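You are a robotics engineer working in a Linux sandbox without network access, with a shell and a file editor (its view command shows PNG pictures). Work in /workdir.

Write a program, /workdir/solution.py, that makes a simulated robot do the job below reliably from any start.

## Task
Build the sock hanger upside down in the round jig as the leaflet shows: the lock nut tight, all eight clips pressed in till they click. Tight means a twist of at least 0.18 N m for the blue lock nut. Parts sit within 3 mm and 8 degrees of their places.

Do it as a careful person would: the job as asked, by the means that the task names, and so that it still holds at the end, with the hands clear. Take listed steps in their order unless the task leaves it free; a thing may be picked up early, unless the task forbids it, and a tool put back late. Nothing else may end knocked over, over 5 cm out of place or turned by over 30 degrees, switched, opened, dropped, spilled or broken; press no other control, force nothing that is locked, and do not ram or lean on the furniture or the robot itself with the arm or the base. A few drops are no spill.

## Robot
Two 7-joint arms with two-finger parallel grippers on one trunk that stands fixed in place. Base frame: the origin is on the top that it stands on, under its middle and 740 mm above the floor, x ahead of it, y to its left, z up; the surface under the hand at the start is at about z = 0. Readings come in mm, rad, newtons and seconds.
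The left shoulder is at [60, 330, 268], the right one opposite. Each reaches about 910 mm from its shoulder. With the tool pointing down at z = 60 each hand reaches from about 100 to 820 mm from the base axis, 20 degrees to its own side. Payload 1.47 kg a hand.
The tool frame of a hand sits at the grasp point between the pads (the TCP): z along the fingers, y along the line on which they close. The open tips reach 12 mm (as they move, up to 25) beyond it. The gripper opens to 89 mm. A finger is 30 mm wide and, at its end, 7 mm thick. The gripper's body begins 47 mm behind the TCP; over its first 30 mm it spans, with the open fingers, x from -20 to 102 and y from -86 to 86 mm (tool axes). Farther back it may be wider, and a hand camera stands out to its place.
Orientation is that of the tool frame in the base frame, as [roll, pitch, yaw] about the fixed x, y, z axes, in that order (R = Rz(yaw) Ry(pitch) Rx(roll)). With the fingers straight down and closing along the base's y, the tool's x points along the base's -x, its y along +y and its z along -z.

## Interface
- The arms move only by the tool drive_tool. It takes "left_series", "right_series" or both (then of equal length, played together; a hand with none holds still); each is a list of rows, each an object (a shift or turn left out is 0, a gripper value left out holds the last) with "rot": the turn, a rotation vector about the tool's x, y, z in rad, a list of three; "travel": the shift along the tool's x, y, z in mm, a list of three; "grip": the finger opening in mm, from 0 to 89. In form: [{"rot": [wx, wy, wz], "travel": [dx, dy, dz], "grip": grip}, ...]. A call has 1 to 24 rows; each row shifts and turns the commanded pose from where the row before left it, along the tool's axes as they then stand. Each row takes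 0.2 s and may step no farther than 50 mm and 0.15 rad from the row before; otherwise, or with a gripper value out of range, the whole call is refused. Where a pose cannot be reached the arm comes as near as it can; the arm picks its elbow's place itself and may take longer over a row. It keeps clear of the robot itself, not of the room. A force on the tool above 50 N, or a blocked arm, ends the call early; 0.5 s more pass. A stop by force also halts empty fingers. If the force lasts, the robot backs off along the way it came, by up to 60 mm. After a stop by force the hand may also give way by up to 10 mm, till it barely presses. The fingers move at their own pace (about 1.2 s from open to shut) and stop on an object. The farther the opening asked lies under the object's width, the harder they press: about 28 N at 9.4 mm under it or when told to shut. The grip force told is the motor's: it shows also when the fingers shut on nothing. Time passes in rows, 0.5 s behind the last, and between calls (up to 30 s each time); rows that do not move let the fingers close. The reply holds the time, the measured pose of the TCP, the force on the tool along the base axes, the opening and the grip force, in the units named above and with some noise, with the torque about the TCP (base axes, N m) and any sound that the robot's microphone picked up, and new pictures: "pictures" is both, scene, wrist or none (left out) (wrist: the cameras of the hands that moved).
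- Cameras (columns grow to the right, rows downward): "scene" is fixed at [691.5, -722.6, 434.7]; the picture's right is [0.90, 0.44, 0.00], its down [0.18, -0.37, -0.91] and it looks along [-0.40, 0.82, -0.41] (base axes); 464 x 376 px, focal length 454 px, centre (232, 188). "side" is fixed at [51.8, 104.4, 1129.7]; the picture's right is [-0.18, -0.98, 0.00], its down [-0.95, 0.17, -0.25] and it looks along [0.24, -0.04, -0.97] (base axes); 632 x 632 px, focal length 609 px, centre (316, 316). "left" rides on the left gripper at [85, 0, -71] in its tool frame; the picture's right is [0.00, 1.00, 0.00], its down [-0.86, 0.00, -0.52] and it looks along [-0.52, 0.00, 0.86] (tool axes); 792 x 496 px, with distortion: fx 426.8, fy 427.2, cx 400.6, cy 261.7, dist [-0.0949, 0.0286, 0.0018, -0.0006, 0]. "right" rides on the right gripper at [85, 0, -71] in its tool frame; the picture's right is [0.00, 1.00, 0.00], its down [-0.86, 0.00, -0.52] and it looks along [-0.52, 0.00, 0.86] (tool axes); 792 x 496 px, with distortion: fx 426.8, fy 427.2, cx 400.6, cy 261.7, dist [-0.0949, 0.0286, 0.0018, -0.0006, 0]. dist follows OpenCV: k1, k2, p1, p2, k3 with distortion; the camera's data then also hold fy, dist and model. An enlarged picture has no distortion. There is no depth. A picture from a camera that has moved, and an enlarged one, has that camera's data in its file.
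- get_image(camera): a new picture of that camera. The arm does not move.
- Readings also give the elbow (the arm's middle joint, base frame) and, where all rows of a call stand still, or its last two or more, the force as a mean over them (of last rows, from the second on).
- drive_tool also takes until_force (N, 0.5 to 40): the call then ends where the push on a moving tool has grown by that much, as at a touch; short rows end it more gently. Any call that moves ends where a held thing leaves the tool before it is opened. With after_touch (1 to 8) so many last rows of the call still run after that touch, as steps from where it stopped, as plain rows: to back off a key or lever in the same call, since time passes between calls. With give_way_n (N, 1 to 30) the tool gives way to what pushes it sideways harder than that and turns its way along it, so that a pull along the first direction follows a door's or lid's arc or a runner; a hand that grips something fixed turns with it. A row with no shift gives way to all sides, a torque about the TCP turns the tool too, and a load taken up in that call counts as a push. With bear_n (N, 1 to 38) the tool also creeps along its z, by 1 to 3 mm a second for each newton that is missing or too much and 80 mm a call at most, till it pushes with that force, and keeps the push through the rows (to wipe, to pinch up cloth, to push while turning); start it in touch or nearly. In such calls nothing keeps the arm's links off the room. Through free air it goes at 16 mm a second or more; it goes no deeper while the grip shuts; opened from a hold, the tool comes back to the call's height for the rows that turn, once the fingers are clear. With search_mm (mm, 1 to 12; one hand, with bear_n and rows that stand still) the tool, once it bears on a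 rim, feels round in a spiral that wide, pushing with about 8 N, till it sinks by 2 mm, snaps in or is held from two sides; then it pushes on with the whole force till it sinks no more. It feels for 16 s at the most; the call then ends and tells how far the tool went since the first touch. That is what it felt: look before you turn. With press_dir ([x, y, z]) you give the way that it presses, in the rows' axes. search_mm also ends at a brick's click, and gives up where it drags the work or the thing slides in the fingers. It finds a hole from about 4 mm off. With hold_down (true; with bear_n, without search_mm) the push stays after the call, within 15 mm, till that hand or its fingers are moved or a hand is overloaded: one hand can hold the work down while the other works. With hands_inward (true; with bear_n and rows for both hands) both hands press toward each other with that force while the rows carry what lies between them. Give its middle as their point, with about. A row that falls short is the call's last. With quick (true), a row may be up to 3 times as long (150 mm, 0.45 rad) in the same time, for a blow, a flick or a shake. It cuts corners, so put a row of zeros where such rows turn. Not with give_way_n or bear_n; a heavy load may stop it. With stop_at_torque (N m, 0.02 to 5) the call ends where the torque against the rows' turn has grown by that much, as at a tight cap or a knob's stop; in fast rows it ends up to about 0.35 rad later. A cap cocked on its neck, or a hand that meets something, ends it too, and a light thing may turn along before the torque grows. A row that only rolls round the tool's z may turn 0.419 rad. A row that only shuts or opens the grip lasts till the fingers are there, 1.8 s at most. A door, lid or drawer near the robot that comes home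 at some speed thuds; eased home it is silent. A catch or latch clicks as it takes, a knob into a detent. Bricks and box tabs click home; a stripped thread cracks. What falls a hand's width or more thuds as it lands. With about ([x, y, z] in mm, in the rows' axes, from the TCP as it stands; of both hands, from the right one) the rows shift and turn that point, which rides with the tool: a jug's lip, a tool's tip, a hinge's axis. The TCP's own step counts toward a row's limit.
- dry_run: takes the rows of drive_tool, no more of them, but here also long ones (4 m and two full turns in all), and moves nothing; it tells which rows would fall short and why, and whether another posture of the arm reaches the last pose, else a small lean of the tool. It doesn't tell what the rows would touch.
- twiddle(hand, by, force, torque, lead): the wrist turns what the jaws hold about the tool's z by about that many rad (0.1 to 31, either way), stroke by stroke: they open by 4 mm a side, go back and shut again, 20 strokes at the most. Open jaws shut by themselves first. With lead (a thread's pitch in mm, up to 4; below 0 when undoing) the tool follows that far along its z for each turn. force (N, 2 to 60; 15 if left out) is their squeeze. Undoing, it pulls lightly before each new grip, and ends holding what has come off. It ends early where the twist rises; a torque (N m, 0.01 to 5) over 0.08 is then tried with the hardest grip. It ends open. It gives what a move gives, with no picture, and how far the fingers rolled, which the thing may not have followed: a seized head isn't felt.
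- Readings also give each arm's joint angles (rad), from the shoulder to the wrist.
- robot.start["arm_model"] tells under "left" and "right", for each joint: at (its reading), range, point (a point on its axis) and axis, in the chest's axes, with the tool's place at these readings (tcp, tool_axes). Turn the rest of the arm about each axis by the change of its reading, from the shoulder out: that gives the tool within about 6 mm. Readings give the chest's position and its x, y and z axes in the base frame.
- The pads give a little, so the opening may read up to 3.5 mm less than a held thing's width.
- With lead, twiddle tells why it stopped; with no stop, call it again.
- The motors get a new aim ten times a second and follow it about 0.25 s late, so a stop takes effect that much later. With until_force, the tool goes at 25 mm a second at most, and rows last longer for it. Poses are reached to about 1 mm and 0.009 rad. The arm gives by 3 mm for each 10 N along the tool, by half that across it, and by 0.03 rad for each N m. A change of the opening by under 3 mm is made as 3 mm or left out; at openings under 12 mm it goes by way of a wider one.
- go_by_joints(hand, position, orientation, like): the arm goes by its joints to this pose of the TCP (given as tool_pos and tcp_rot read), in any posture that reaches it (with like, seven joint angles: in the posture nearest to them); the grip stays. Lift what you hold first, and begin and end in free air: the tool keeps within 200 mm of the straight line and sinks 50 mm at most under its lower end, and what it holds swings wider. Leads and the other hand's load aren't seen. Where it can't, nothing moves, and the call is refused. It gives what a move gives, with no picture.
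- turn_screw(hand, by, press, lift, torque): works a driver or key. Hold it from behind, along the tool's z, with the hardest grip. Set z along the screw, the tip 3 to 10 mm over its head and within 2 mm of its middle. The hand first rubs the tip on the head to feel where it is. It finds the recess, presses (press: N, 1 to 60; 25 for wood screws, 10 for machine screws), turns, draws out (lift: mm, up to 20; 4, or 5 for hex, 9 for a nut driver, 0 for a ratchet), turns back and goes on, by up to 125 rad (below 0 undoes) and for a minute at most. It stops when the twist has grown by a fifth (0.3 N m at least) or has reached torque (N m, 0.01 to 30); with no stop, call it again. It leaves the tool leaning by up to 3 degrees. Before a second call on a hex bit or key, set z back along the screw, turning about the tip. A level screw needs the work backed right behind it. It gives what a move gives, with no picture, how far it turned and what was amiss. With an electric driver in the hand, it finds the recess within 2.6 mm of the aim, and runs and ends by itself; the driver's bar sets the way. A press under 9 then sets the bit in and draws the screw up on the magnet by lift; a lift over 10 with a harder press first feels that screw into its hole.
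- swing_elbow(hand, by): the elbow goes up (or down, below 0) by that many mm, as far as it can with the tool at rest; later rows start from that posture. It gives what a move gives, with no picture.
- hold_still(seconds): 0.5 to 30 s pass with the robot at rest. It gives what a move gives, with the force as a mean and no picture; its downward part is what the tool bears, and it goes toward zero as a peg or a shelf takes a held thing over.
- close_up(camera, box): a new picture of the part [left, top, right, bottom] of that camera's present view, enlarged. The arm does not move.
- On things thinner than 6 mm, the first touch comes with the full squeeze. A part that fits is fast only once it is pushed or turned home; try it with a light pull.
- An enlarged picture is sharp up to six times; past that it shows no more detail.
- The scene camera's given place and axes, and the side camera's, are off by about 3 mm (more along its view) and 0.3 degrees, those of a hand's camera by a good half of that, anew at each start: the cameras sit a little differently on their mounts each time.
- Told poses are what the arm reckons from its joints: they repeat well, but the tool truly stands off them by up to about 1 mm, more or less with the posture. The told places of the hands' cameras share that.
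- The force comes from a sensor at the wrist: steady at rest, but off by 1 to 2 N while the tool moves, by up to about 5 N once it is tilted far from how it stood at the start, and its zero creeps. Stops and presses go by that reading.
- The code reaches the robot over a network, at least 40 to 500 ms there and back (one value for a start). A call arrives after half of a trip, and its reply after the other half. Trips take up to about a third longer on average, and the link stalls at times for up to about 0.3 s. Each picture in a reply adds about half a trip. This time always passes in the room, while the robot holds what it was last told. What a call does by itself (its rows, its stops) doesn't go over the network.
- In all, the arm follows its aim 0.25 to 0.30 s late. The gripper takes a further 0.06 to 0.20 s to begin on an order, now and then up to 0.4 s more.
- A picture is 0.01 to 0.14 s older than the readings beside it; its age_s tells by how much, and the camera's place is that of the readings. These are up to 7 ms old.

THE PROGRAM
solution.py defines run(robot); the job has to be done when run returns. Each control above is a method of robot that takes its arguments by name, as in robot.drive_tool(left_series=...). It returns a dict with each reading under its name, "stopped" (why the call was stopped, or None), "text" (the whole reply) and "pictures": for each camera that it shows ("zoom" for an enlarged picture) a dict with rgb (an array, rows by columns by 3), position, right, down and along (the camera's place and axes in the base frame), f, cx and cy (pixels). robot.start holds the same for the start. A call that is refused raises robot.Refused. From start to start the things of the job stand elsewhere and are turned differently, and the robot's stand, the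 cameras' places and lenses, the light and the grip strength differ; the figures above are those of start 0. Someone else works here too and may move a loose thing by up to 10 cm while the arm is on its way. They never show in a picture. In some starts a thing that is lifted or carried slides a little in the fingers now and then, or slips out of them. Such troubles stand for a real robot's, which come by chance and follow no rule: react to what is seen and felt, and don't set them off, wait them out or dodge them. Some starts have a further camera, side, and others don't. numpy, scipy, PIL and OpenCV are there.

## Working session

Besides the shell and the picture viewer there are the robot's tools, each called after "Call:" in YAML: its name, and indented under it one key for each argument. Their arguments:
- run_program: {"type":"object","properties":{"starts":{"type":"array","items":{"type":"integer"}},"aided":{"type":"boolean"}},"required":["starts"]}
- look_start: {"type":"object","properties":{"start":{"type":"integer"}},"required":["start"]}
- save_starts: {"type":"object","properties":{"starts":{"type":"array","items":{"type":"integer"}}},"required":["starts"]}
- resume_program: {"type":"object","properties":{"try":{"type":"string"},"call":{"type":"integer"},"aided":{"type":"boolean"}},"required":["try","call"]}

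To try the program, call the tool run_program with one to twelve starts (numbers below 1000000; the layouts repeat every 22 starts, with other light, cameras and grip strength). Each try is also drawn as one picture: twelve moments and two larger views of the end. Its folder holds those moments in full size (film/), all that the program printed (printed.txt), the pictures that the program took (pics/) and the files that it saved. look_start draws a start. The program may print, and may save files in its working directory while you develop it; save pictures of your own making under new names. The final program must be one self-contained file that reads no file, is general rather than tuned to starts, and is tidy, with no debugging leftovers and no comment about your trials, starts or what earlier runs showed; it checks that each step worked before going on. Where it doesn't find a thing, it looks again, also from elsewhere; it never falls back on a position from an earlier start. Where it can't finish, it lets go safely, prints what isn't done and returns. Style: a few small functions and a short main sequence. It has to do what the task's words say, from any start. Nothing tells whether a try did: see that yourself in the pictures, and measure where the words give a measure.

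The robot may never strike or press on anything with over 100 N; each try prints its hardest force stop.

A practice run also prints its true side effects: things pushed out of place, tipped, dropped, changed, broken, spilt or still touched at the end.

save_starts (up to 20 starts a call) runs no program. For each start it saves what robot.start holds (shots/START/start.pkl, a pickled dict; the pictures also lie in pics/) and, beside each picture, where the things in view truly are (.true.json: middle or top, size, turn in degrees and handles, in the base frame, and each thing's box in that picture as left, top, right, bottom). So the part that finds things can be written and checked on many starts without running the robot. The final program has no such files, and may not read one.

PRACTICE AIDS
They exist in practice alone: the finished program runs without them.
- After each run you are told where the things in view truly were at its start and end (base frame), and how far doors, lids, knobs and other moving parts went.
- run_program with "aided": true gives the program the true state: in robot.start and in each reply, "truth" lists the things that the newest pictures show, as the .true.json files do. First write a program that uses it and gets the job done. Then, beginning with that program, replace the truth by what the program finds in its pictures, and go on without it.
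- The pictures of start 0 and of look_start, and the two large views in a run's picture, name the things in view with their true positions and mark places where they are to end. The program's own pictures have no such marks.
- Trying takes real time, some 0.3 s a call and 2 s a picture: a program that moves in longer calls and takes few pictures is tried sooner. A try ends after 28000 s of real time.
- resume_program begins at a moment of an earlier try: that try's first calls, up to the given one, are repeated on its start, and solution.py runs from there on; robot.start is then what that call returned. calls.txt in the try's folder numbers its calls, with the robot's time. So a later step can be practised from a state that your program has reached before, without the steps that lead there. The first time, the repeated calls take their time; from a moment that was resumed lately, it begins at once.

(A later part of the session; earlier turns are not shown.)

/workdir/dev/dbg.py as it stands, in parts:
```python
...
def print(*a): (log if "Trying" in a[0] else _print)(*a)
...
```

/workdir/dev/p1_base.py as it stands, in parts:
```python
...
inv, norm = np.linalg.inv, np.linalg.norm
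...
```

View /tmp/a.png

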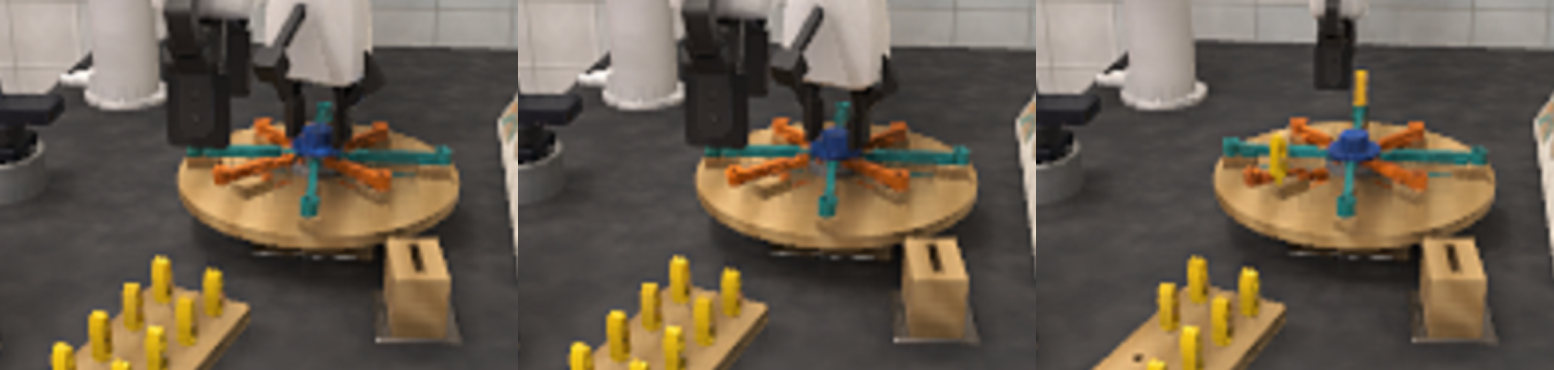

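```bash
cd /workdir; cat > solution.py <<'E'
def run(robot):
    r = robot.get_image(camera="left")
    r = robot.get_image(camera="scene")
    print([(t["centre"], t["yaw"], t["tilt"]) for t in r["truth"] if "orange" in t["name"]])
E
```

```text
(no output)
```

Call:
resume_program:
  try: "026_start4"
  call: 331
  aided: true

```text
start 4: the program ran to its end; ended at 556 s after 2 calls; force stops 0; side effects: sh lock is still touched; picture: runs/027_start4/film.png
truly, at the start (base frame, mm): white hanger hook middle [460.0, -225.0, 50.0], turned -85.0 degrees; grey pinned hub middle [492.0, -349.0, 9.0], turned -104.0 degrees; long teal arm middle [137.0, 177.0, 8.0], turned -120.0 degrees; short orange arm middle [161.0, 335.0, 8.0], turned -110.0 degrees; long teal arm middle [268.0, 112.0, 8.0], turned -99.0 degrees; short orange arm middle [282.0, 368.0, 8.0], turned -113.0 degrees; long teal arm middle [335.0, 143.0, 8.0], turned -105.0 degrees; short orange arm middle [341.0, 308.0, 8.0], turned -88.0 degrees; long teal arm middle [415.0, 204.0, 8.0], turned -65.0 degrees; short orange arm middle [497.0, 255.0, 8.0], turned -104.0 degrees; yellow swivel clip middle [244.0, -245.0, 31.0], turned -108.0 degrees; yellow swivel clip middle [229.0, -289.0, 31.0], turned -108.0 degrees; yellow swivel clip middle [215.0, -332.0, 31.0], turned -108.0 degrees; yellow swivel clip middle [201.0, -376.0, 31.0], turned -108.0 degrees; yellow swivel clip middle [291.0, -261.0, 31.0], turned -108.0 degrees; yellow swivel clip middle [277.0, -304.0, 31.0], turned -108.0 degrees
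truly, at the end (base frame, mm): white hanger hook middle [366.0, -50.0, 50.0], turned -90.0 degrees; grey pinned hub middle [365.0, -50.0, 71.0], turned 0.0 degrees; long teal arm middle [440.0, -50.0, 80.0], turned 0.0 degrees; short orange arm middle [308.0, -76.0, 76.0], turned -158.0 degrees; long teal arm middle [365.0, 25.0, 80.0], turned 91.0 degrees; short orange arm middle [325.0, -9.0, 80.0], turned 135.0 degrees; long teal arm middle [290.0, -50.0, 80.0], turned -179.0 degrees; short orange arm middle [406.0, -9.0, 80.0], turned 45.0 degrees; long teal arm middle [365.0, -125.0, 80.0], turned -90.0 degrees; short orange arm middle [406.0, -90.0, 80.0], turned -45.0 degrees; yellow swivel clip middle [244.0, -245.0, 31.0], turned -108.0 degrees; yellow swivel clip middle [229.0, -289.0, 31.0], turned -108.0 degrees; yellow swivel clip middle [215.0, -332.0, 31.0], turned -108.0 degrees; yellow swivel clip middle [201.0, -376.0, 31.0], turned -108.0 degrees; yellow swivel clip middle [291.0, -261.0, 31.0], turned -108.0 degrees; yellow swivel clip middle [277.0, -304.0, 31.0], turned -108.0 degrees
[([308.0, -76.0, 76.0], -158.0, 16), ([325.0, -9.0, 80.0], 135.0, 0), ([406.0, -9.0, 80.0], 45.0, 0), ([406.0, -90.0, 80.0], -45.0, 0)]
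```

Call:
resume_program:
  try: "026_start4"
  call: 327
  aided: true

```text
start 4: the program ran to its end; ended at 548 s after 2 calls; force stops 0; side effects: sh lock is still touched; picture: runs/028_start4/film.png
truly, at the start (base frame, mm): white hanger hook middle [460.0, -225.0, 50.0], turned -85.0 degrees; grey pinned hub middle [492.0, -349.0, 9.0], turned -104.0 degrees; long teal arm middle [137.0, 177.0, 8.0], turned -120.0 degrees; short orange arm middle [161.0, 335.0, 8.0], turned -110.0 degrees; long teal arm middle [268.0, 112.0, 8.0], turned -99.0 degrees; short orange arm middle [282.0, 368.0, 8.0], turned -113.0 degrees; long teal arm middle [335.0, 143.0, 8.0], turned -105.0 degrees; short orange arm middle [341.0, 308.0, 8.0], turned -88.0 degrees; long teal arm middle [415.0, 204.0, 8.0], turned -65.0 degrees; short orange arm middle [497.0, 255.0, 8.0], turned -104.0 degrees; yellow swivel clip middle [244.0, -245.0, 31.0], turned -108.0 degrees; yellow swivel clip middle [229.0, -289.0, 31.0], turned -108.0 degrees; yellow swivel clip middle [215.0, -332.0, 31.0], turned -108.0 degrees; yellow swivel clip middle [201.0, -376.0, 31.0], turned -108.0 degrees; yellow swivel clip middle [291.0, -261.0, 31.0], turned -108.0 degrees; yellow swivel clip middle [277.0, -304.0, 31.0], turned -108.0 degrees
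truly, at the end (base frame, mm): white hanger hook middle [365.0, -50.0, 50.0], turned -90.0 degrees; grey pinned hub middle [365.0, -50.0, 71.0], turned 1.0 degrees; long teal arm middle [440.0, -50.0, 80.0], turned 0.0 degrees; short orange arm middle [325.0, -91.0, 80.0], turned -135.0 degrees; long teal arm middle [365.0, 25.0, 80.0], turned 90.0 degrees; short orange arm middle [325.0, -10.0, 80.0], turned 135.0 degrees; long teal arm middle [290.0, -50.0, 80.0], turned -180.0 degrees; short orange arm middle [406.0, -9.0, 80.0], turned 46.0 degrees; long teal arm middle [365.0, -125.0, 80.0], turned -90.0 degrees; short orange arm middle [406.0, -91.0, 80.0], turned -45.0 degrees; yellow swivel clip middle [244.0, -245.0, 31.0], turned -108.0 degrees; yellow swivel clip middle [229.0, -289.0, 31.0], turned -108.0 degrees; yellow swivel clip middle [215.0, -332.0, 31.0], turned -108.0 degrees; yellow swivel clip middle [201.0, -376.0, 31.0], turned -108.0 degrees; yellow swivel clip middle [291.0, -261.0, 31.0], turned -108.0 degrees; yellow swivel clip middle [277.0, -304.0, 31.0], turned -108.0 degrees
[([325.0, -91.0, 80.0], -135.0, 0), ([325.0, -10.0, 80.0], 135.0, 0), ([406.0, -9.0, 80.0], 46.0, 0), ([406.0, -91.0, 80.0], -45.0, 0)]
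```

```bash
cd /workdir; ls runs/027_start4 runs/027_start4/pics runs/028_start4/pics; sed -n '218,232p' runs/026_start4/log.txt | cut -c1-260 | grep -v fit
```

```text
runs/027_start4:
calls.txt
film
film.png
pics
printed.txt
solution.py

runs/027_start4/pics:
379_left.json
379_left.png
380_scene.json
380_scene.png

runs/028_start4/pics:
375_left.json
375_left.png
376_scene.json
376_scene.png
look v050 left 543.9 [365.7 -51.1 140.1] hd -90 J [ 0.7  0.2  0.2  2.1 -0.   0.9 -0.6]
   over [-0.5  -0.08 19.1 ] [-0.32 -0.04 -0.14]
  . l 549.1 drive 10 {'until_force': 4} [365.7 -49.6 121.3] F [-0.1  0.1  0. ] T [-0.04  0.07  0.01] w 28.9 J3 0.2 stopped in row 7 (left hand): TOUCH
height 8.7
  . l 553.5 drive 11 {'until_force': 8} [365.5 -49.3 120.2] F [ 0.3  0.5 -0.2] T [-0.07  0.03  0.  ] w 47.5 J3 0.0 
  . l 555.0 drive 1 {} [365.4 -49.3 120.2] F [0.3 0.8 0.1] T [-0.07  0.05  0.  ] w 28.9 J3 0.0 
  . l 562.9 twidd 0 {'by': 2.0, 'lead': 1.5, 'torque': 0.26} [365.2 -49.6 119.9] F [ 0.2  0.4 -0.3] T [-0.05  0.03  0.  ] w 44.0 J3 0.4 fingers rolled: 2.007 strokes: 2
  . l 566.5 drive 14 {'until_force': 8} [364.9 -50.  120.1] F [ 0.5  0.3 -0.4] T [-0.04  0.08  0.  ] w 44.0 J3 0.2 
  . l 568.0 drive 1 {} [365.  -50.1 120.1] F [ 0.2  0.4 -0.1] T [-0.06  0.02  0.  ] w 28.9 J3 0.2 
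```

Call:
resume_program:
  try: "026_start4"
  call: 328
  aided: true

```text
start 4: the program ran to its end; ended at 550 s after 2 calls; force stops 0; side effects: sh lock is still touched; picture: runs/029_start4/film.png
truly, at the start (base frame, mm): white hanger hook middle [460.0, -225.0, 50.0], turned -85.0 degrees; grey pinned hub middle [492.0, -349.0, 9.0], turned -104.0 degrees; long teal arm middle [137.0, 177.0, 8.0], turned -120.0 degrees; short orange arm middle [161.0, 335.0, 8.0], turned -110.0 degrees; long teal arm middle [268.0, 112.0, 8.0], turned -99.0 degrees; short orange arm middle [282.0, 368.0, 8.0], turned -113.0 degrees; long teal arm middle [335.0, 143.0, 8.0], turned -105.0 degrees; short orange arm middle [341.0, 308.0, 8.0], turned -88.0 degrees; long teal arm middle [415.0, 204.0, 8.0], turned -65.0 degrees; short orange arm middle [497.0, 255.0, 8.0], turned -104.0 degrees; yellow swivel clip middle [244.0, -245.0, 31.0], turned -108.0 degrees; yellow swivel clip middle [229.0, -289.0, 31.0], turned -108.0 degrees; yellow swivel clip middle [215.0, -332.0, 31.0], turned -108.0 degrees; yellow swivel clip middle [201.0, -376.0, 31.0], turned -108.0 degrees; yellow swivel clip middle [291.0, -261.0, 31.0], turned -108.0 degrees; yellow swivel clip middle [277.0, -304.0, 31.0], turned -108.0 degrees
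truly, at the end (base frame, mm): grey pinned hub middle [365.0, -50.0, 71.0], turned 0.0 degrees; long teal arm middle [440.0, -50.0, 80.0], turned 0.0 degrees; short orange arm middle [308.0, -76.0, 76.0], turned -158.0 degrees; long teal arm middle [365.0, 25.0, 80.0], turned 91.0 degrees; short orange arm middle [325.0, -9.0, 80.0], turned 135.0 degrees; long teal arm middle [290.0, -50.0, 80.0], turned -179.0 degrees; short orange arm middle [406.0, -9.0, 80.0], turned 46.0 degrees; long teal arm middle [365.0, -125.0, 80.0], turned -90.0 degrees; short orange arm middle [406.0, -90.0, 80.0], turned -45.0 degrees; yellow swivel clip middle [244.0, -245.0, 31.0], turned -108.0 degrees; yellow swivel clip middle [229.0, -289.0, 31.0], turned -108.0 degrees; yellow swivel clip middle [215.0, -332.0, 31.0], turned -108.0 degrees; yellow swivel clip middle [201.0, -376.0, 31.0], turned -108.0 degrees; yellow swivel clip middle [291.0, -261.0, 31.0], turned -108.0 degrees; yellow swivel clip middle [277.0, -304.0, 31.0], turned -108.0 degrees; yellow swivel clip middle [263.0, -348.0, 31.0], turned -108.0 degrees
[([308.0, -76.0, 76.0], -158.0, 16), ([325.0, -9.0, 80.0], 135.0, 0), ([406.0, -9.0, 80.0], 46.0, 0), ([406.0, -90.0, 80.0], -45.0, 0)]
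```

```bash
cd /workdir; python3 - <<'E'
import cv2,glob,numpy as np
ims=[cv2.resize(cv2.imread(glob.glob(f'/workdir/runs/{r}_start4/pics/*left.png')[0])[20:420,200:700],None,fx=1.05,fy=1.05,interpolation=2) for r in ('028','029','027')]
cv2.imwrite('/tmp/a.png',np.hstack(ims))
E
```

```text
(no output)
```

View /tmp/a.png

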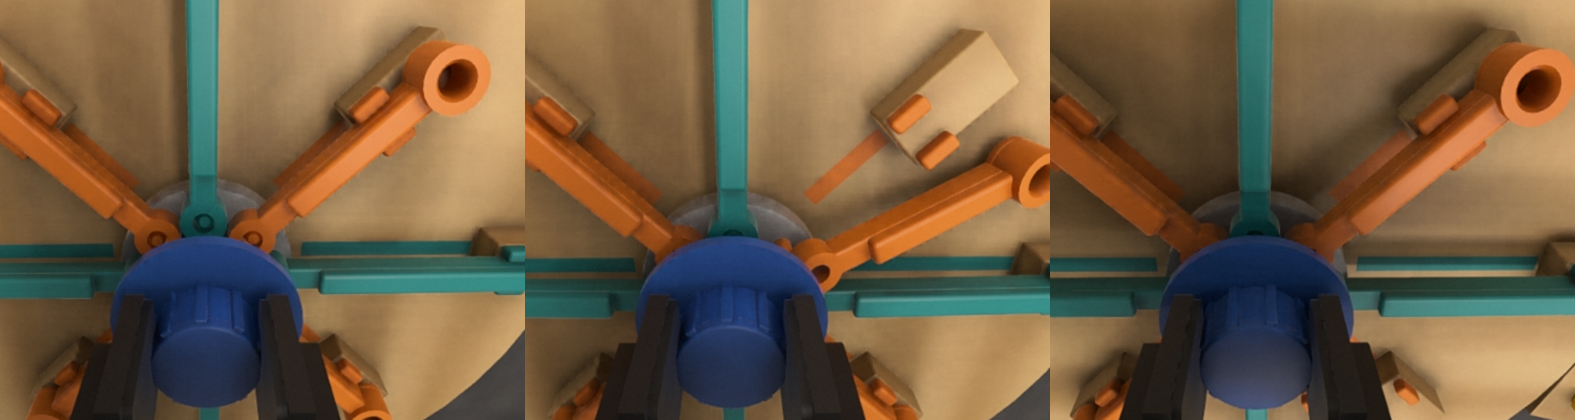

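```bash
cd /workdir; cat > solution.py <<'E'
import numpy as np
def run(robot):
    def arms(tag):
        r = robot.get_image(camera="scene")
        T = r["truth"]
        print(tag, [(t["centre"][:2], t["yaw"], t["tilt"]) for t in T if "hub" in t["name"] or ("arm" in t["name"] and (t["tilt"] > 1 or abs((t["yaw"] + 22.5) % 45 - 22.5) > 3))])
    base = np.array(robot.start["left_tool_pos"]); print(base)
    def go(goal, step, **k):
        p = np.array(robot.hold_still(seconds=0.5)["left_tool_pos"]); d = goal - p; n = int(np.ceil(np.linalg.norm(d) / step))
        v = np.array([-d[1], -d[0], -d[2]]) / n
        return robot.drive_tool(left_series=[{"travel": v.tolist()}] * n, **k)
    for dx, dy in ((0.4, 0.1), (0, 0), (1, 0), (-1, 0), (0, 1), (0, -1), (1.5, 1.5), (-1.5, 1.5)):
        go(np.array([365.3 + dx, -49.9 + dy, base[2]]), 3)
        r = go(np.array([365.3 + dx, -49.9 + dy, base[2] - 24]), 2.5, until_force=4)
        arms("%s %s %s" % ((dx, dy), r["left_tool_pos"], r["left_ft_force"]))
        go(np.array([*r["left_tool_pos"][:2], base[2]]), 3, until_force=3)
E
```

```text
(no output)
```

Call:
resume_program:
  try: "026_start4"
  call: 327
  aided: true

```text
start 4: the program ran to its end; ended at 616 s after 56 calls; force stops 0; side effects: sh lock is still touched; picture: runs/030_start4/film.png
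truly, at the start (base frame, mm): white hanger hook middle [460.0, -225.0, 50.0], turned -85.0 degrees; grey pinned hub middle [492.0, -349.0, 9.0], turned -104.0 degrees; long teal arm middle [137.0, 177.0, 8.0], turned -120.0 degrees; short orange arm middle [161.0, 335.0, 8.0], turned -110.0 degrees; long teal arm middle [268.0, 112.0, 8.0], turned -99.0 degrees; short orange arm middle [282.0, 368.0, 8.0], turned -113.0 degrees; long teal arm middle [335.0, 143.0, 8.0], turned -105.0 degrees; short orange arm middle [341.0, 308.0, 8.0], turned -88.0 degrees; long teal arm middle [415.0, 204.0, 8.0], turned -65.0 degrees; short orange arm middle [497.0, 255.0, 8.0], turned -104.0 degrees; yellow swivel clip middle [244.0, -245.0, 31.0], turned -108.0 degrees; yellow swivel clip middle [229.0, -289.0, 31.0], turned -108.0 degrees; yellow swivel clip middle [215.0, -332.0, 31.0], turned -108.0 degrees; yellow swivel clip middle [201.0, -376.0, 31.0], turned -108.0 degrees; yellow swivel clip middle [291.0, -261.0, 31.0], turned -108.0 degrees; yellow swivel clip middle [277.0, -304.0, 31.0], turned -108.0 degrees
truly, at the end (base frame, mm): grey pinned hub middle [364.0, -48.0, 76.0], turned 1.0 degrees; long teal arm middle [440.0, -49.0, 82.0], turned -1.0 degrees; short orange arm middle [324.0, -90.0, 82.0], turned -134.0 degrees; long teal arm middle [365.0, 28.0, 82.0], turned 89.0 degrees; short orange arm middle [323.0, -8.0, 82.0], turned 136.0 degrees; long teal arm middle [289.0, -49.0, 82.0], turned -179.0 degrees; short orange arm middle [406.0, -8.0, 82.0], turned 44.0 degrees; long teal arm middle [365.0, -124.0, 82.0], turned -90.0 degrees; short orange arm middle [405.0, -90.0, 83.0], turned -46.0 degrees; yellow swivel clip middle [244.0, -245.0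, 31.0], turned -108.0 degrees; yellow swivel clip middle [229.0, -289.0, 31.0], turned -108.0 degrees; yellow swivel clip middle [215.0, -332.0, 31.0], turned -108.0 degrees; yellow swivel clip middle [201.0, -376.0, 31.0], turned -108.0 degrees; yellow swivel clip middle [291.0, -261.0, 31.0], turned -108.0 degrees; yellow swivel clip middle [277.0, -304.0, 31.0], turned -108.0 degrees; yellow swivel clip middle [263.0, -348.0, 31.0], turned -108.0 degrees
[365.8 -49.2 132. ]
(0.4, 0.1) [366.1, -49.7, 121.4] [0.4, 0.1, 0.0] [([366.0, -51.0], 1.0, 1)]
(0, 0) [365.8, -50.5, 121.4] [0.5, 0.1, -0.2] [([365.0, -51.0], 1.0, 1)]
(1, 0) [366.2, -50.3, 121.2] [0.1, 0.1, 0.0] [([366.0, -51.0], 1.0, 1)]
(-1, 0) [365.3, -50.2, 121.4] [0.3, -0.2, -0.1] [([365.0, -50.0], 1.0, 1)]
(0, 1) [364.9, -48.7, 121.3] [0.3, 0.2, 0.0] [([365.0, -49.0], 1.0, 0)]
(0, -1) [365.5, -51.6, 121.4] [0.3, -0.1, -0.3] [([365.0, -52.0], 1.0, 0)]
(1.5, 1.5) [366.6, -48.8, 121.3] [-0.6, 0.0, -0.3] [([366.0, -49.0], 1.0, 1)]
(-1.5, 1.5) [364.4, -48.3, 121.3] [1.3, 0.2, 0.0] [([365.0, -49.0], 1.0, 1)]
```

```bash
cd /workdir; grep -B9 -A3 "fell short" runs/026_start31/log.txt | grep -v "fit " | cut -c1-330; echo; cat runs/02[06]_*/log.txt | grep -A4 "measure_load CLIP" | grep -E "measure (teal|orange)" | awk '{print $4}' | sort -n | head -12 | tr '\n' ' '; grep -h -B3 -A1 "^height [789]" runs/02[06]_*/log.txt | grep -E "over|height" | tr '\n' ' ' | cut -c1-900
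```

```text
  . r 984.8 drive 7 {'until_force': 4} [ 221.8 -172.8   56. ] F [-0.5 -0.4  0.7] T [ 0.08 -0.07  0.  ] w 23.0 J3 0.4 
  . r 986.5 drive 1 {} [ 221.8 -172.7   56. ] F [-0.7 -0.4  0.5] T [ 0.07 -0.09  0.01] w 12.2 J3 0.4 
  . r 1007.7 go_by 0 {'position': [330.0, -450.0, 280.0], 'like': [-0.41822432957922895, -0.65, 0.0, 2.4, 0.0, 1.35, -0.41822432957922917], 'orientation': [3.141592653589793, 0.0, 0.0]} [ 330.3 -449.7  280.1] F [-0.5 -0.3  0.5] T [ 0.06 -0.06 -0.01] w 12.2 J3 -0.0 
TROUBLE the right hand fell short
Trying again: the right hand fell short.
  . r 1027.0 drive 7 {'until_force': 3} [ 403.2 -199.2   51.7] F [-0.8  0.   0.9] T [ 0.02 -0.11  0.  ] w 12.2 J3 0.2 stopped in row 7 (right hand): TOUCH
LAID [ 400. -200.    0.] lean 8
look v059 right 1040.4 [ 391.5 -248.3  197.9] hd -100 J [-0.1 -0.4  0.3  2.5  0.2  1.   1.8]

0.06 0.20 0.20 0.21 0.22 0.42 0.46 0.47 0.53 0.58 0.59 0.60    over [-0.06  0.51 18.5 ] [ 0.09 -0.01 -0.04] height 8.8    over [-0.05  0.5  18.29] [0.09 0.01 0.26] height 8.69    over [-0.38  0.5  18.32] [0.49 0.1  0.15] height 9.02    over [ 0.27  0.03 19.04] [-0.09  0.09 -0.05] height 9.24    over [-0.09 -0.29 18.99] [-0.2  -0.01  0.42] height 8.99    over [-0.93  0.   18.64] [-0.38  0.18  0.01] height 8.84    over [-0.09  0.04 18.5 ] [0.01 0.23 0.01] height 9.0    over [ 0.13  0.27 19.03] [0.09 0.01 0.28] height 9.43    over [-0.5  -0.08 19.1 ] [-0.32 -0.04 -0.14] height 8.7    over [-0.17  0.8  18.93] [ 0.21  0.3  -0.04] height 8.42 
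```

```bash
cd /workdir; cat > solution.py <<'E'
import numpy as np
def run(robot):
    def arms(tag):
        T = robot.get_image(camera="scene")["truth"]
        bad = [(t["centre"], t["yaw"], t["tilt"]) for t in T if "arm" in t["name"] and (t["tilt"] > 2 or abs((t["yaw"] + 22.5) % 45 - 22.5) > 3)]
        print(tag, [t["centre"] for t in T if "hub" in t["name"]], bad, end=" | "); return bad
    base = np.array(robot.start["left_tool_pos"]); rng = np.random.default_rng(1)
    def go(goal, step, **k):
        p = np.array(robot.hold_still(seconds=0.5)["left_tool_pos"]); d = goal - p; n = int(np.ceil(np.linalg.norm(d) / step))
        v = np.array([-d[1], -d[0], -d[2]]) / n
        return robot.drive_tool(left_series=[{"travel": v.tolist()}] * n, **k)
    for k in range(22):
        dx, dy = rng.uniform(-1, 1, 2).round(1)
        go(np.array([365.3 + dx, -49.9 + dy, base[2]]), 3)
        r = go(np.array([365.3 + dx, -49.9 + dy, base[2] - 24]), 2.5, until_force=4)
        if arms("%.1f" % r["left_tool_pos"][2]): break
        robot.drive_tool(left_series=[{"rot": [0, 0, -0.2], "travel": [0, 0, -0.05]}] * 5)
        robot.drive_tool(left_series=[{"travel": [0, 0, -2]}] * 6)
        if k % 4 == 0: arms("up")
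        robot.drive_tool(left_series=[{"rot": [0, 0, 0.2]}] * 5)
E
```

```text
(no output)
```

Call:
resume_program:
  try: "026_start4"
  call: 327
  aided: true

```text
start 4: the program ran to its end; ended at 553 s after 5 calls; force stops 0; side effects: sh lock is still touched; picture: runs/031_start4/film.png
truly, at the start (base frame, mm): white hanger hook middle [460.0, -225.0, 50.0], turned -85.0 degrees; grey pinned hub middle [492.0, -349.0, 9.0], turned -104.0 degrees; long teal arm middle [137.0, 177.0, 8.0], turned -120.0 degrees; short orange arm middle [161.0, 335.0, 8.0], turned -110.0 degrees; long teal arm middle [268.0, 112.0, 8.0], turned -99.0 degrees; short orange arm middle [282.0, 368.0, 8.0], turned -113.0 degrees; long teal arm middle [335.0, 143.0, 8.0], turned -105.0 degrees; short orange arm middle [341.0, 308.0, 8.0], turned -88.0 degrees; long teal arm middle [415.0, 204.0, 8.0], turned -65.0 degrees; short orange arm middle [497.0, 255.0, 8.0], turned -104.0 degrees; yellow swivel clip middle [244.0, -245.0, 31.0], turned -108.0 degrees; yellow swivel clip middle [229.0, -289.0, 31.0], turned -108.0 degrees; yellow swivel clip middle [215.0, -332.0, 31.0], turned -108.0 degrees; yellow swivel clip middle [201.0, -376.0, 31.0], turned -108.0 degrees; yellow swivel clip middle [291.0, -261.0, 31.0], turned -108.0 degrees; yellow swivel clip middle [277.0, -304.0, 31.0], turned -108.0 degrees
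truly, at the end (base frame, mm): grey pinned hub middle [365.0, -50.0, 71.0], turned 1.0 degrees; long teal arm middle [440.0, -47.0, 84.0], turned 3.0 degrees; short orange arm middle [324.0, -91.0, 80.0], turned -136.0 degrees; long teal arm middle [365.0, 25.0, 80.0], turned 91.0 degrees; short orange arm middle [325.0, -10.0, 80.0], turned 134.0 degrees; long teal arm middle [290.0, -50.0, 80.0], turned 180.0 degrees; short orange arm middle [405.0, -9.0, 80.0], turned 45.0 degrees; long teal arm middle [365.0, -126.0, 80.0], turned -91.0 degrees; short orange arm middle [406.0, -91.0, 80.0], turned -45.0 degrees; yellow swivel clip middle [244.0, -245.0, 31.0], turned -108.0 degrees; yellow swivel clip middle [229.0, -289.0, 31.0], turned -108.0 degrees; yellow swivel clip middle [215.0, -332.0, 31.0], turned -108.0 degrees; yellow swivel clip middle [201.0, -376.0, 31.0], turned -108.0 degrees; yellow swivel clip middle [291.0, -261.0, 31.0], turned -108.0 degrees; yellow swivel clip middle [277.0, -304.0, 31.0], turned -108.0 degrees; yellow swivel clip middle [263.0, -348.0, 31.0], turned -108.0 degrees
121.4 [[365.0, -50.0, 71.0]] [([440.0, -47.0, 84.0], 3.0, 8)] |
```

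```bash
cd /workdir; cat > solution.py <<'E'
import numpy as np
def run(robot):
    last = [None]
    def arms(r):
        T = robot.get_image(camera="scene")["truth"]
        s = " ".join("%d,%d,%d/%d/%d" % (*t["centre"], t["yaw"], t["tilt"]) for t in T if "hub" in t["name"] or "hook" in t["name"] or ("arm" in t["name"] and (t["tilt"] > 0 or abs((t["yaw"] + 22.5) % 45 - 22.5) > 1)))
        print(r["left_tool_pos"], r["left_ft_force"], s if s != last[0] else ""); last[0] = s
    base = np.array(robot.start["left_tool_pos"]); rng = np.random.default_rng(1)
    def go(goal, step, **k):
        p = np.array(robot.hold_still(seconds=0.5)["left_tool_pos"]); d = goal - p; n = int(np.ceil(np.linalg.norm(d) / step))
        v = np.array([-d[1], -d[0], -d[2]]) / n
        return robot.drive_tool(left_series=[{"travel": v.tolist()}] * n, **k)
    arms(go(np.array([365.3, -49.0, base[2] - 2]), 1))
    for k in range(16):
        arms(robot.drive_tool(left_series=[{"travel": [0, 0, 0.2]}] * 3))
E
```

```text
(no output)
```

Call:
resume_program:
  try: "026_start4"
  call: 327
  aided: true

```text
start 4: the program ran to its end; ended at 577 s after 35 calls; force stops 0; side effects: sh lock is still touched; picture: runs/032_start4/film.png
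truly, at the start (base frame, mm): white hanger hook middle [460.0, -225.0, 50.0], turned -85.0 degrees; grey pinned hub middle [492.0, -349.0, 9.0], turned -104.0 degrees; long teal arm middle [137.0, 177.0, 8.0], turned -120.0 degrees; short orange arm middle [161.0, 335.0, 8.0], turned -110.0 degrees; long teal arm middle [268.0, 112.0, 8.0], turned -99.0 degrees; short orange arm middle [282.0, 368.0, 8.0], turned -113.0 degrees; long teal arm middle [335.0, 143.0, 8.0], turned -105.0 degrees; short orange arm middle [341.0, 308.0, 8.0], turned -88.0 degrees; long teal arm middle [415.0, 204.0, 8.0], turned -65.0 degrees; short orange arm middle [497.0, 255.0, 8.0], turned -104.0 degrees; yellow swivel clip middle [244.0, -245.0, 31.0], turned -108.0 degrees; yellow swivel clip middle [229.0, -289.0, 31.0], turned -108.0 degrees; yellow swivel clip middle [215.0, -332.0, 31.0], turned -108.0 degrees; yellow swivel clip middle [201.0, -376.0, 31.0], turned -108.0 degrees; yellow swivel clip middle [291.0, -261.0, 31.0], turned -108.0 degrees; yellow swivel clip middle [277.0, -304.0, 31.0], turned -108.0 degrees
truly, at the end (base frame, mm): grey pinned hub middle [365.0, -50.0, 71.0], turned 1.0 degrees; long teal arm middle [440.0, -50.0, 80.0], turned 0.0 degrees; short orange arm middle [325.0, -91.0, 80.0], turned -135.0 degrees; long teal arm middle [364.0, 25.0, 80.0], turned 90.0 degrees; short orange arm middle [324.0, -10.0, 80.0], turned 135.0 degrees; long teal arm middle [290.0, -50.0, 80.0], turned -180.0 degrees; short orange arm middle [406.0, -9.0, 80.0], turned 45.0 degrees; long teal arm middle [365.0, -126.0, 80.0], turned -90.0 degrees; short orange arm middle [406.0, -91.0, 80.0], turned -45.0 degrees; yellow swivel clip middle [244.0, -245.0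, 31.0], turned -108.0 degrees; yellow swivel clip middle [229.0, -289.0, 31.0], turned -108.0 degrees; yellow swivel clip middle [215.0, -332.0, 31.0], turned -108.0 degrees; yellow swivel clip middle [201.0, -376.0, 31.0], turned -108.0 degrees; yellow swivel clip middle [291.0, -261.0, 31.0], turned -108.0 degrees; yellow swivel clip middle [277.0, -304.0, 31.0], turned -108.0 degrees; yellow swivel clip middle [263.0, -348.0, 31.0], turned -108.0 degrees
[365.7, -49.2, 129.6] [0.1, 0.4, -0.6] 365,-50,50/-90/0 365,-50,71/1/0
[365.7, -49.2, 129.6] [0.3, 0.6, -0.6] 
[365.7, -48.9, 128.2] [0.0, 0.3, -0.3] 365,-50,71/1/0
[365.6, -49.2, 127.0] [0.1, 0.4, -0.4] 
[365.5, -49.1, 127.1] [-0.2, 0.3, -0.6] 
[365.6, -49.3, 125.9] [0.1, 0.5, -0.4] 
[365.6, -49.3, 126.0] [0.1, 0.3, -0.4] 
[365.7, -49.2, 125.0] [0.1, 0.2, -0.7] 
[365.7, -49.3, 125.1] [0.2, 0.4, -0.4] 
[365.7, -49.1, 123.8] [0.2, 0.3, -0.3] 
[365.7, -49.2, 123.8] [0.2, 0.2, -0.3] 
[365.6, -49.3, 122.9] [0.4, -0.1, -0.4] 
[365.4, -49.0, 122.7] [0.3, 0.4, -1.0] 365,-50,72/1/1 440,-50,80/0/1 325,-91,81/-135/2 364,25,80/90/1 324,-9,80/135/1 290,-50,80/-180/1 406,-9,80/45/1 365,-125,81/-90/1 406,-91,81/-45/2
[365.4, -49.1, 122.4] [0.2, 0.4, -1.0] 365,-50,72/1/1 440,-50,80/0/1 325,-91,80/-135/1 324,-9,80/135/1 290,-50,80/-180/1 406,-9,80/45/1 365,-125,80/-90/1 406,-91,80/-45/1
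[365.5, -49.1, 121.8] [0.1, 0.1, -1.2] 365,-50,71/1/1 325,-90,80/-135/1 365,-125,80/-90/1 406,-91,80/-45/1
[365.4, -49.1, 121.3] [0.1, 0.3, -0.6] 365,-50,71/1/1 325,-90,80/-135/1
[365.5, -49.2, 121.3] [0.0, 0.6, 2.0] 365,-50,71/1/1 325,-91,80/-135/1
```

```bash
cd /workdir; cat > solution.py <<'E'
import numpy as np
def run(robot):
    def state():
        T = robot.get_image(camera="scene")["truth"]
        hub = [t["centre"][2] for t in T if "hub" in t["name"]]
        return "%s%s" % (int(hub[0]) if hub else "?", "".join("!%d" % t["tilt"] for t in T if "arm" in t["name"] and t["tilt"] > 3))
    base = np.array(robot.start["left_tool_pos"]); rng = np.random.default_rng(1)
    def go(goal, step, **k):
        p = np.array(robot.hold_still(seconds=0.5)["left_tool_pos"]); d = goal - p; n = int(np.ceil(np.linalg.norm(d) / step))
        v = np.array([-d[1], -d[0], -d[2]]) / n
        return robot.drive_tool(left_series=[{"travel": v.tolist()}] * n, **k)
    for mode in ["drop"] * 14 + ["slow"] * 8 + ["fast"] * 6:
        dx, dy = rng.uniform(-1, 1, 2).round(1); xy = [365.3 + dx, -49.9 + dy]
        go(np.array([*xy, base[2]]), 3)
        if mode == "drop":
            r = go(np.array([*xy, 124.5]), 1, until_force=3); a = state()
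            robot.drive_tool(left_series=[{"grip": 44}]); a += " " + state()
            go(np.array([365.3, -49.9, 121.3]), 1); robot.drive_tool(left_series=[{"grip": 0}])
        else:
            r = go(np.array([*xy, base[2] - 14]), 2.5 if mode == "fast" else 0.6, until_force=4); a = ""
        a += " " + state()
        robot.drive_tool(left_series=[{"rot": [0, 0, -0.2], "travel": [0, 0, -0.05]}] * 5)
        robot.drive_tool(left_series=[{"travel": [0, 0, -2]}] * 6)
        a += " up " + state()
        robot.drive_tool(left_series=[{"rot": [0, 0, 0.2]}] * 5)
        print(mode[0], "%.1f" % r["left_tool_pos"][2], a, end=" | ")
E
```

```text
(no output)
```

Call:
resume_program:
  try: "026_start4"
  call: 327
  aided: true

```text
start 4: the program crashed; ended at 826 s after 223 calls; force stops 0; side effects: sh lock is still touched; picture: runs/033_start4/film.png
truly, at the start (base frame, mm): white hanger hook middle [460.0, -225.0, 50.0], turned -85.0 degrees; grey pinned hub middle [492.0, -349.0, 9.0], turned -104.0 degrees; long teal arm middle [137.0, 177.0, 8.0], turned -120.0 degrees; short orange arm middle [161.0, 335.0, 8.0], turned -110.0 degrees; long teal arm middle [268.0, 112.0, 8.0], turned -99.0 degrees; short orange arm middle [282.0, 368.0, 8.0], turned -113.0 degrees; long teal arm middle [335.0, 143.0, 8.0], turned -105.0 degrees; short orange arm middle [341.0, 308.0, 8.0], turned -88.0 degrees; long teal arm middle [415.0, 204.0, 8.0], turned -65.0 degrees; short orange arm middle [497.0, 255.0, 8.0], turned -104.0 degrees; yellow swivel clip middle [244.0, -245.0, 31.0], turned -108.0 degrees; yellow swivel clip middle [229.0, -289.0, 31.0], turned -108.0 degrees; yellow swivel clip middle [215.0, -332.0, 31.0], turned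 -108.0 degrees; yellow swivel clip middle [201.0, -376.0, 31.0], turned -108.0 degrees; yellow swivel clip middle [291.0, -261.0, 31.0], turned -108.0 degrees; yellow swivel clip middle [277.0, -304.0, 31.0], turned -108.0 degrees
truly, at the end (base frame, mm): white hanger hook middle [366.0, -51.0, 50.0], turned -90.0 degrees; grey pinned hub middle [366.0, -51.0, 71.0], turned 7.0 degrees; long teal arm middle [441.0, -49.0, 80.0], turned -1.0 degrees; short orange arm middle [325.0, -91.0, 80.0], turned -139.0 degrees; long teal arm middle [364.0, 24.0, 80.0], turned 88.0 degrees; short orange arm middle [325.0, -11.0, 80.0], turned 132.0 degrees; long teal arm middle [290.0, -51.0, 80.0], turned 177.0 degrees; short orange arm middle [405.0, -9.0, 80.0], turned 43.0 degrees; long teal arm middle [366.0, -126.0, 80.0], turned -92.0 degrees; short orange arm middle [407.0, -90.0, 80.0], turned -48.0 degrees; yellow swivel clip middle [244.0, -245.0, 31.0], turned -108.0 degrees; yellow swivel clip middle [229.0, -289.0, 31.0], turned -108.0 degrees; yellow swivel clip middle [215.0, -332.0, 31.0], turned -108.0 degrees; yellow swivel clip middle [201.0, -376.0, 31.0], turned -108.0 degrees; yellow swivel clip middle [291.0, -261.0, 31.0], turned -108.0 degrees; yellow swivel clip middle [277.0, -304.0, 31.0], turned -108.0 degrees
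d 124.5 71 71 71 up 71 | d 125.7 71 71!41 71!36 up 71 | d 124.5 71 71 71 up 71 | d 125.1 71 71 71 up 71 | d 124.0 71 71 71 up 71 | d 124.0 71 71 71 up 71 | d 125.1 71 71 71 up 71 | d 126.5 71 71 71 up 71 | d 126.4 71 71 71 up 71 | d 125.9 71 71 71 up 71 | d 126.4 71 71 71 up 71 | d 125.0 71 71 71 up 71 | d 126.6 71 71 71 up 71 | d 127.5 71 71 71 up 71 | s 121.5  71 up 71 | Traceback (most recent call last):
  File "<frozen runpy>", line 203, in _run_module_as_main
  File "<frozen runpy>", line 88, in _run_code
  File "solution.py", line 20, in run
    r = go(np.array([*xy, base[2] - 14]), 2.5 if mode == "fast" else 0.6, until_force=4); a = ""
  File "solution.py", line 11, in go
    return robot.drive_tool(left_series=[{"travel": v.tolist()}] * n, **k)
           ~~~~~~~~~~~~~~~~^^^^^^^^^^^^^^^^^^^^^^^^^^^^^^^^^^^^^^^^^^^^^^^
           ~~~~~~~~~~~~^^
Refused: the rows must be a list of 1 to 24 entries
```

```bash
cd /workdir; cat > dev/x5.py <<'E'
import numpy as np
def run(robot):
    def state():
        T = robot.get_image(camera="scene")["truth"]
        return sum(1 for t in T if "arm" in t["name"] and (t["tilt"] > 3 or abs((t["yaw"] + 22.5) % 45 - 22.5) > 6 or t["centre"][2] < 77))
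    base = np.array(robot.start["left_tool_pos"]); rng = np.random.default_rng(SEED); now = [base]
    def drive(rows, **k):
        r = robot.drive_tool(left_series=rows, **k); now[0] = np.array(r["left_tool_pos"]); return r
    def go(goal, step, **k):
        d = goal - now[0]; n = min(int(np.ceil(np.linalg.norm(d) / step)), 24)
        return drive([{"travel": (np.array([-d[1], -d[0], -d[2]]) / n).tolist()}] * n, **k)
    z0, bad, last, out = 121.3, 0, base[:2], []
    for k in range(N):
        mode = MODES[k % len(MODES)]; xy = np.array([365.3, -49.9]) + rng.uniform(-0.6, 0.6, 2)
        go(np.array([*xy, z0 + 8]), 3)
        if mode == "d":
            go(np.array([*xy, z0 + 4]), 1); go(np.array([*xy, z0 + 2.4]), 0.5); h = now[0][2] - z0; at = now[0][:2]
            drive([{"grip": 44}]); n = state()
            go(np.array([*xy, z0]), 1); drive([{"grip": 0}]); z0 = now[0][2]
        else:
            go(np.array([*xy, z0 - 4]), {"f": 2.5, "s": 0.5}[mode], until_force=4); h = 0; n = state(); z0 = now[0][2]; at = now[0][:2]
        if n > bad: out.append("%d%s h%.1f off%.1f n%d" % (k, mode, h, np.linalg.norm(at - last), n))
        last = now[0][:2]
        drive([{"rot": [0, 0, 0.2], "travel": [0, 0, 0.05]}] * 4 + [{"rot": [0, 0, -0.2], "travel": [0, 0, -0.05]}] * 8 + [{"travel": [0, 0, -2]}] * 5 + [{"rot": [0, 0, 0.2]}] * 4)
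        bad = state() if n else 0
    print(out, "left", bad, z0)
E
(cat dev/x5.py; echo 'SEED, N, MODES = 2, 90, "fsd"') > solution.py
```

```text
(no output)
```

Call:
resume_program:
  try: "026_start4"
  call: 327
  aided: true

```text
start 4: the program ran to its end; ended at 1572 s after 570 calls; force stops 0; side effects: sh lock is still touched; picture: runs/034_start4/film.png
truly, at the start (base frame, mm): white hanger hook middle [460.0, -225.0, 50.0], turned -85.0 degrees; grey pinned hub middle [492.0, -349.0, 9.0], turned -104.0 degrees; long teal arm middle [137.0, 177.0, 8.0], turned -120.0 degrees; short orange arm middle [161.0, 335.0, 8.0], turned -110.0 degrees; long teal arm middle [268.0, 112.0, 8.0], turned -99.0 degrees; short orange arm middle [282.0, 368.0, 8.0], turned -113.0 degrees; long teal arm middle [335.0, 143.0, 8.0], turned -105.0 degrees; short orange arm middle [341.0, 308.0, 8.0], turned -88.0 degrees; long teal arm middle [415.0, 204.0, 8.0], turned -65.0 degrees; short orange arm middle [497.0, 255.0, 8.0], turned -104.0 degrees; yellow swivel clip middle [244.0, -245.0, 31.0], turned -108.0 degrees; yellow swivel clip middle [229.0, -289.0, 31.0], turned -108.0 degrees; yellow swivel clip middle [215.0, -332.0, 31.0], turned -108.0 degrees; yellow swivel clip middle [201.0, -376.0, 31.0], turned -108.0 degrees; yellow swivel clip middle [291.0, -261.0, 31.0], turned -108.0 degrees; yellow swivel clip middle [277.0, -304.0, 31.0], turned -108.0 degrees
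truly, at the end (base frame, mm): white hanger hook middle [365.0, -51.0, 50.0], turned -88.0 degrees; grey pinned hub middle [365.0, -51.0, 71.0], turned 3.0 degrees; long teal arm middle [439.0, -61.0, 73.0], turned -12.0 degrees; short orange arm middle [324.0, -91.0, 80.0], turned -136.0 degrees; long teal arm middle [353.0, 35.0, 78.0], turned 76.0 degrees; short orange arm middle [324.0, -9.0, 80.0], turned 133.0 degrees; long teal arm middle [289.0, -50.0, 80.0], turned 179.0 degrees; short orange arm middle [412.0, -3.0, 80.0], turned 50.0 degrees; long teal arm middle [366.0, -126.0, 80.0], turned -90.0 degrees; short orange arm middle [406.0, -90.0, 80.0], turned -45.0 degrees; yellow swivel clip middle [244.0, -245.0, 31.0], turned -108.0 degrees; yellow swivel clip middle [229.0, -289.0, 31.0], turned -108.0 degrees; yellow swivel clip middle [215.0, -332.0, 31.0], turned -108.0 degrees; yellow swivel clip middle [201.0, -376.0, 31.0], turned -108.0 degrees; yellow swivel clip middle [291.0, -261.0, 31.0], turned -108.0 degrees; yellow swivel clip middle [277.0, -304.0, 31.0], turned -108.0 degrees
['0f h0.0 off1.1 n2', '2d h3.6 off0.7 n3', '14d h1.8 off1.2 n2', '42f h0.0 off1.9 n4', '72f h0.0 off1.2 n4'] left 2 127.3
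```

```bash
cd /workdir; (sed 's/rng.uniform(-0.6, 0.6, 2)/rng.uniform(-0.6, 0.6, 2) * (1 if k == 0 else 1.6)/; s/    print(out, "left", bad, z0)/    print(out, "left", bad, Z[::6])/; s/        last = now\[0\]\[:2\]/        last = now[0][:2]; Z.append(float(z0))/; s/^def run(robot):/Z = []\ndef run(robot):/' dev/x5.py; echo 'SEED, N, MODES = 2, 70, "s"') > solution.py
```

```text
(no output)
```

Call:
resume_program:
  try: "026_start4"
  call: 327
  aided: true

```text
start 4: the program ran to its end; ended at 1355 s after 350 calls; force stops 0; side effects: sh lock is still touched; picture: runs/035_start4/film.png
truly, at the start (base frame, mm): white hanger hook middle [460.0, -225.0, 50.0], turned -85.0 degrees; grey pinned hub middle [492.0, -349.0, 9.0], turned -104.0 degrees; long teal arm middle [137.0, 177.0, 8.0], turned -120.0 degrees; short orange arm middle [161.0, 335.0, 8.0], turned -110.0 degrees; long teal arm middle [268.0, 112.0, 8.0], turned -99.0 degrees; short orange arm middle [282.0, 368.0, 8.0], turned -113.0 degrees; long teal arm middle [335.0, 143.0, 8.0], turned -105.0 degrees; short orange arm middle [341.0, 308.0, 8.0], turned -88.0 degrees; long teal arm middle [415.0, 204.0, 8.0], turned -65.0 degrees; short orange arm middle [497.0, 255.0, 8.0], turned -104.0 degrees; yellow swivel clip middle [244.0, -245.0, 31.0], turned -108.0 degrees; yellow swivel clip middle [229.0, -289.0, 31.0], turned -108.0 degrees; yellow swivel clip middle [215.0, -332.0, 31.0], turned -108.0 degrees; yellow swivel clip middle [201.0, -376.0, 31.0], turned -108.0 degrees; yellow swivel clip middle [291.0, -261.0, 31.0], turned -108.0 degrees; yellow swivel clip middle [277.0, -304.0, 31.0], turned -108.0 degrees
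truly, at the end (base frame, mm): white hanger hook middle [365.0, -51.0, 50.0], turned -88.0 degrees; grey pinned hub middle [365.0, -51.0, 71.0], turned 6.0 degrees; long teal arm middle [446.0, -52.0, 80.0], turned 6.0 degrees; short orange arm middle [326.0, -96.0, 81.0], turned -147.0 degrees; long teal arm middle [365.0, 24.0, 80.0], turned 88.0 degrees; short orange arm middle [317.0, -2.0, 80.0], turned 141.0 degrees; long teal arm middle [277.0, -32.0, 66.0], turned 177.0 degrees; short orange arm middle [405.0, -10.0, 80.0], turned 44.0 degrees; long teal arm middle [375.0, -139.0, 66.0], turned -70.0 degrees; short orange arm middle [418.0, -101.0, 80.0], turned -44.0 degrees; yellow swivel clip middle [244.0, -245.0, 31.0], turned -108.0 degrees; yellow swivel clip middle [229.0, -289.0, 31.0], turned -108.0 degrees; yellow swivel clip middle [215.0, -332.0, 31.0], turned -108.0 degrees; yellow swivel clip middle [201.0, -376.0, 31.0], turned -108.0 degrees; yellow swivel clip middle [291.0, -261.0, 31.0], turned -108.0 degrees; yellow swivel clip middle [277.0, -304.0, 31.0], turned -108.0 degrees
['0s h0.0 off1.0 n1', '2s h0.0 off0.4 n4', '15s h0.0 off1.5 n4', '40s h0.0 off1.4 n5'] left 4 [121.5, 120.3, 120.2, 120.2, 119.9, 120.0, 120.1, 122.0, 120.2, 119.9, 120.2, 120.0]
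```

```bash
cd /workdir; cat > solution.py <<'E'
import numpy as np, os
def run(robot):
    def state():
        T = robot.get_image(camera="scene")["truth"]
        return [(t["centre"], t["yaw"], t["tilt"]) for t in T if "hub" in t["name"] or "arm" in t["name"] and (t["tilt"] > 1 or abs((t["yaw"] + 22.5) % 45 - 22.5) > 2 or t["centre"][2] < 77)]
    base = np.array(robot.start["left_tool_pos"]); rng = np.random.default_rng(int.from_bytes(os.urandom(4), "little")); now = [base]
    def drive(rows, **k):
        r = robot.drive_tool(left_series=rows, **k); now[0] = np.array(r["left_tool_pos"]); return r
    def go(goal, step, **k):
        d = goal - now[0]; n = min(int(np.ceil(np.linalg.norm(d) / step)), 24)
        return drive([{"travel": (np.array([-d[1], -d[0], -d[2]]) / n).tolist()}] * n, **k)
    z0 = 121.3; xy = np.array([365.3, -49.7]) + rng.uniform(-0.5, 0.5, 2)
    go(np.array([*xy, z0 + 6]), 2); go(np.array([*xy, z0 + rng.uniform(2.2, 3.6)]), 0.7); print(now[0] - (0, 0, z0), state())
    drive([{"grip": 44}]); print(state())
    go(np.array([*xy, z0]), 1); drive([{"grip": 0}]); drive([{"travel": [0, 0, -1]}] * 3); print(state())
E
```

```text
(no output)
```

Call:
resume_program:
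  try: "026_start4"
  call: 327
  aided: true

```text
start 4: the program ran to its end; ended at 557 s after 9 calls; force stops 0; side effects: sh lock is still touched; picture: runs/036_start4/film.png
truly, at the start (base frame, mm): white hanger hook middle [460.0, -225.0, 50.0], turned -85.0 degrees; grey pinned hub middle [492.0, -349.0, 9.0], turned -104.0 degrees; long teal arm middle [137.0, 177.0, 8.0], turned -120.0 degrees; short orange arm middle [161.0, 335.0, 8.0], turned -110.0 degrees; long teal arm middle [268.0, 112.0, 8.0], turned -99.0 degrees; short orange arm middle [282.0, 368.0, 8.0], turned -113.0 degrees; long teal arm middle [335.0, 143.0, 8.0], turned -105.0 degrees; short orange arm middle [341.0, 308.0, 8.0], turned -88.0 degrees; long teal arm middle [415.0, 204.0, 8.0], turned -65.0 degrees; short orange arm middle [497.0, 255.0, 8.0], turned -104.0 degrees; yellow swivel clip middle [244.0, -245.0, 31.0], turned -108.0 degrees; yellow swivel clip middle [229.0, -289.0, 31.0], turned -108.0 degrees; yellow swivel clip middle [215.0, -332.0, 31.0], turned -108.0 degrees; yellow swivel clip middle [201.0, -376.0, 31.0], turned -108.0 degrees; yellow swivel clip middle [291.0, -261.0, 31.0], turned -108.0 degrees; yellow swivel clip middle [277.0, -304.0, 31.0], turned -108.0 degrees
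truly, at the end (base frame, mm): grey pinned hub middle [366.0, -50.0, 74.0], turned 1.0 degrees; long teal arm middle [441.0, -50.0, 81.0], turned 0.0 degrees; short orange arm middle [324.0, -91.0, 81.0], turned -136.0 degrees; long teal arm middle [365.0, 26.0, 81.0], turned 91.0 degrees; short orange arm middle [324.0, -9.0, 81.0], turned 135.0 degrees; long teal arm middle [289.0, -50.0, 81.0], turned -180.0 degrees; short orange arm middle [406.0, -9.0, 81.0], turned 45.0 degrees; long teal arm middle [365.0, -126.0, 81.0], turned -91.0 degrees; short orange arm middle [406.0, -91.0, 81.0], turned -46.0 degrees; yellow swivel clip middle [244.0, -245.0, 31.0], turned -108.0 degrees; yellow swivel clip middle [229.0, -289.0, 31.0], turned -108.0 degrees; yellow swivel clip middle [215.0, -332.0, 31.0], turned -108.0 degrees; yellow swivel clip middle [201.0, -376.0, 31.0], turned -108.0 degrees; yellow swivel clip middle [291.0, -261.0, 31.0], turned -108.0 degrees; yellow swivel clip middle [277.0, -304.0, 31.0], turned -108.0 degrees; yellow swivel clip middle [263.0, -348.0, 31.0], turned -108.0 degrees
[364.9 -49.4   2. ] [([365.0, -50.0, 71.0], 1.0, 0)]
[([365.0, -50.0, 71.0], 1.0, 0)]
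[([366.0, -50.0, 74.0], 1.0, 0), ([441.0, -50.0, 81.0], 0.0, 2), ([324.0, -91.0, 82.0], -136.0, 3), ([365.0, 26.0, 81.0], 91.0, 2), ([324.0, -9.0, 82.0], 135.0, 3), ([289.0, -50.0, 81.0], -180.0, 2), ([406.0, -9.0, 82.0], 45.0, 3), ([365.0, -126.0, 81.0], -91.0, 2), ([406.0, -91.0, 81.0], -46.0, 3)]
```

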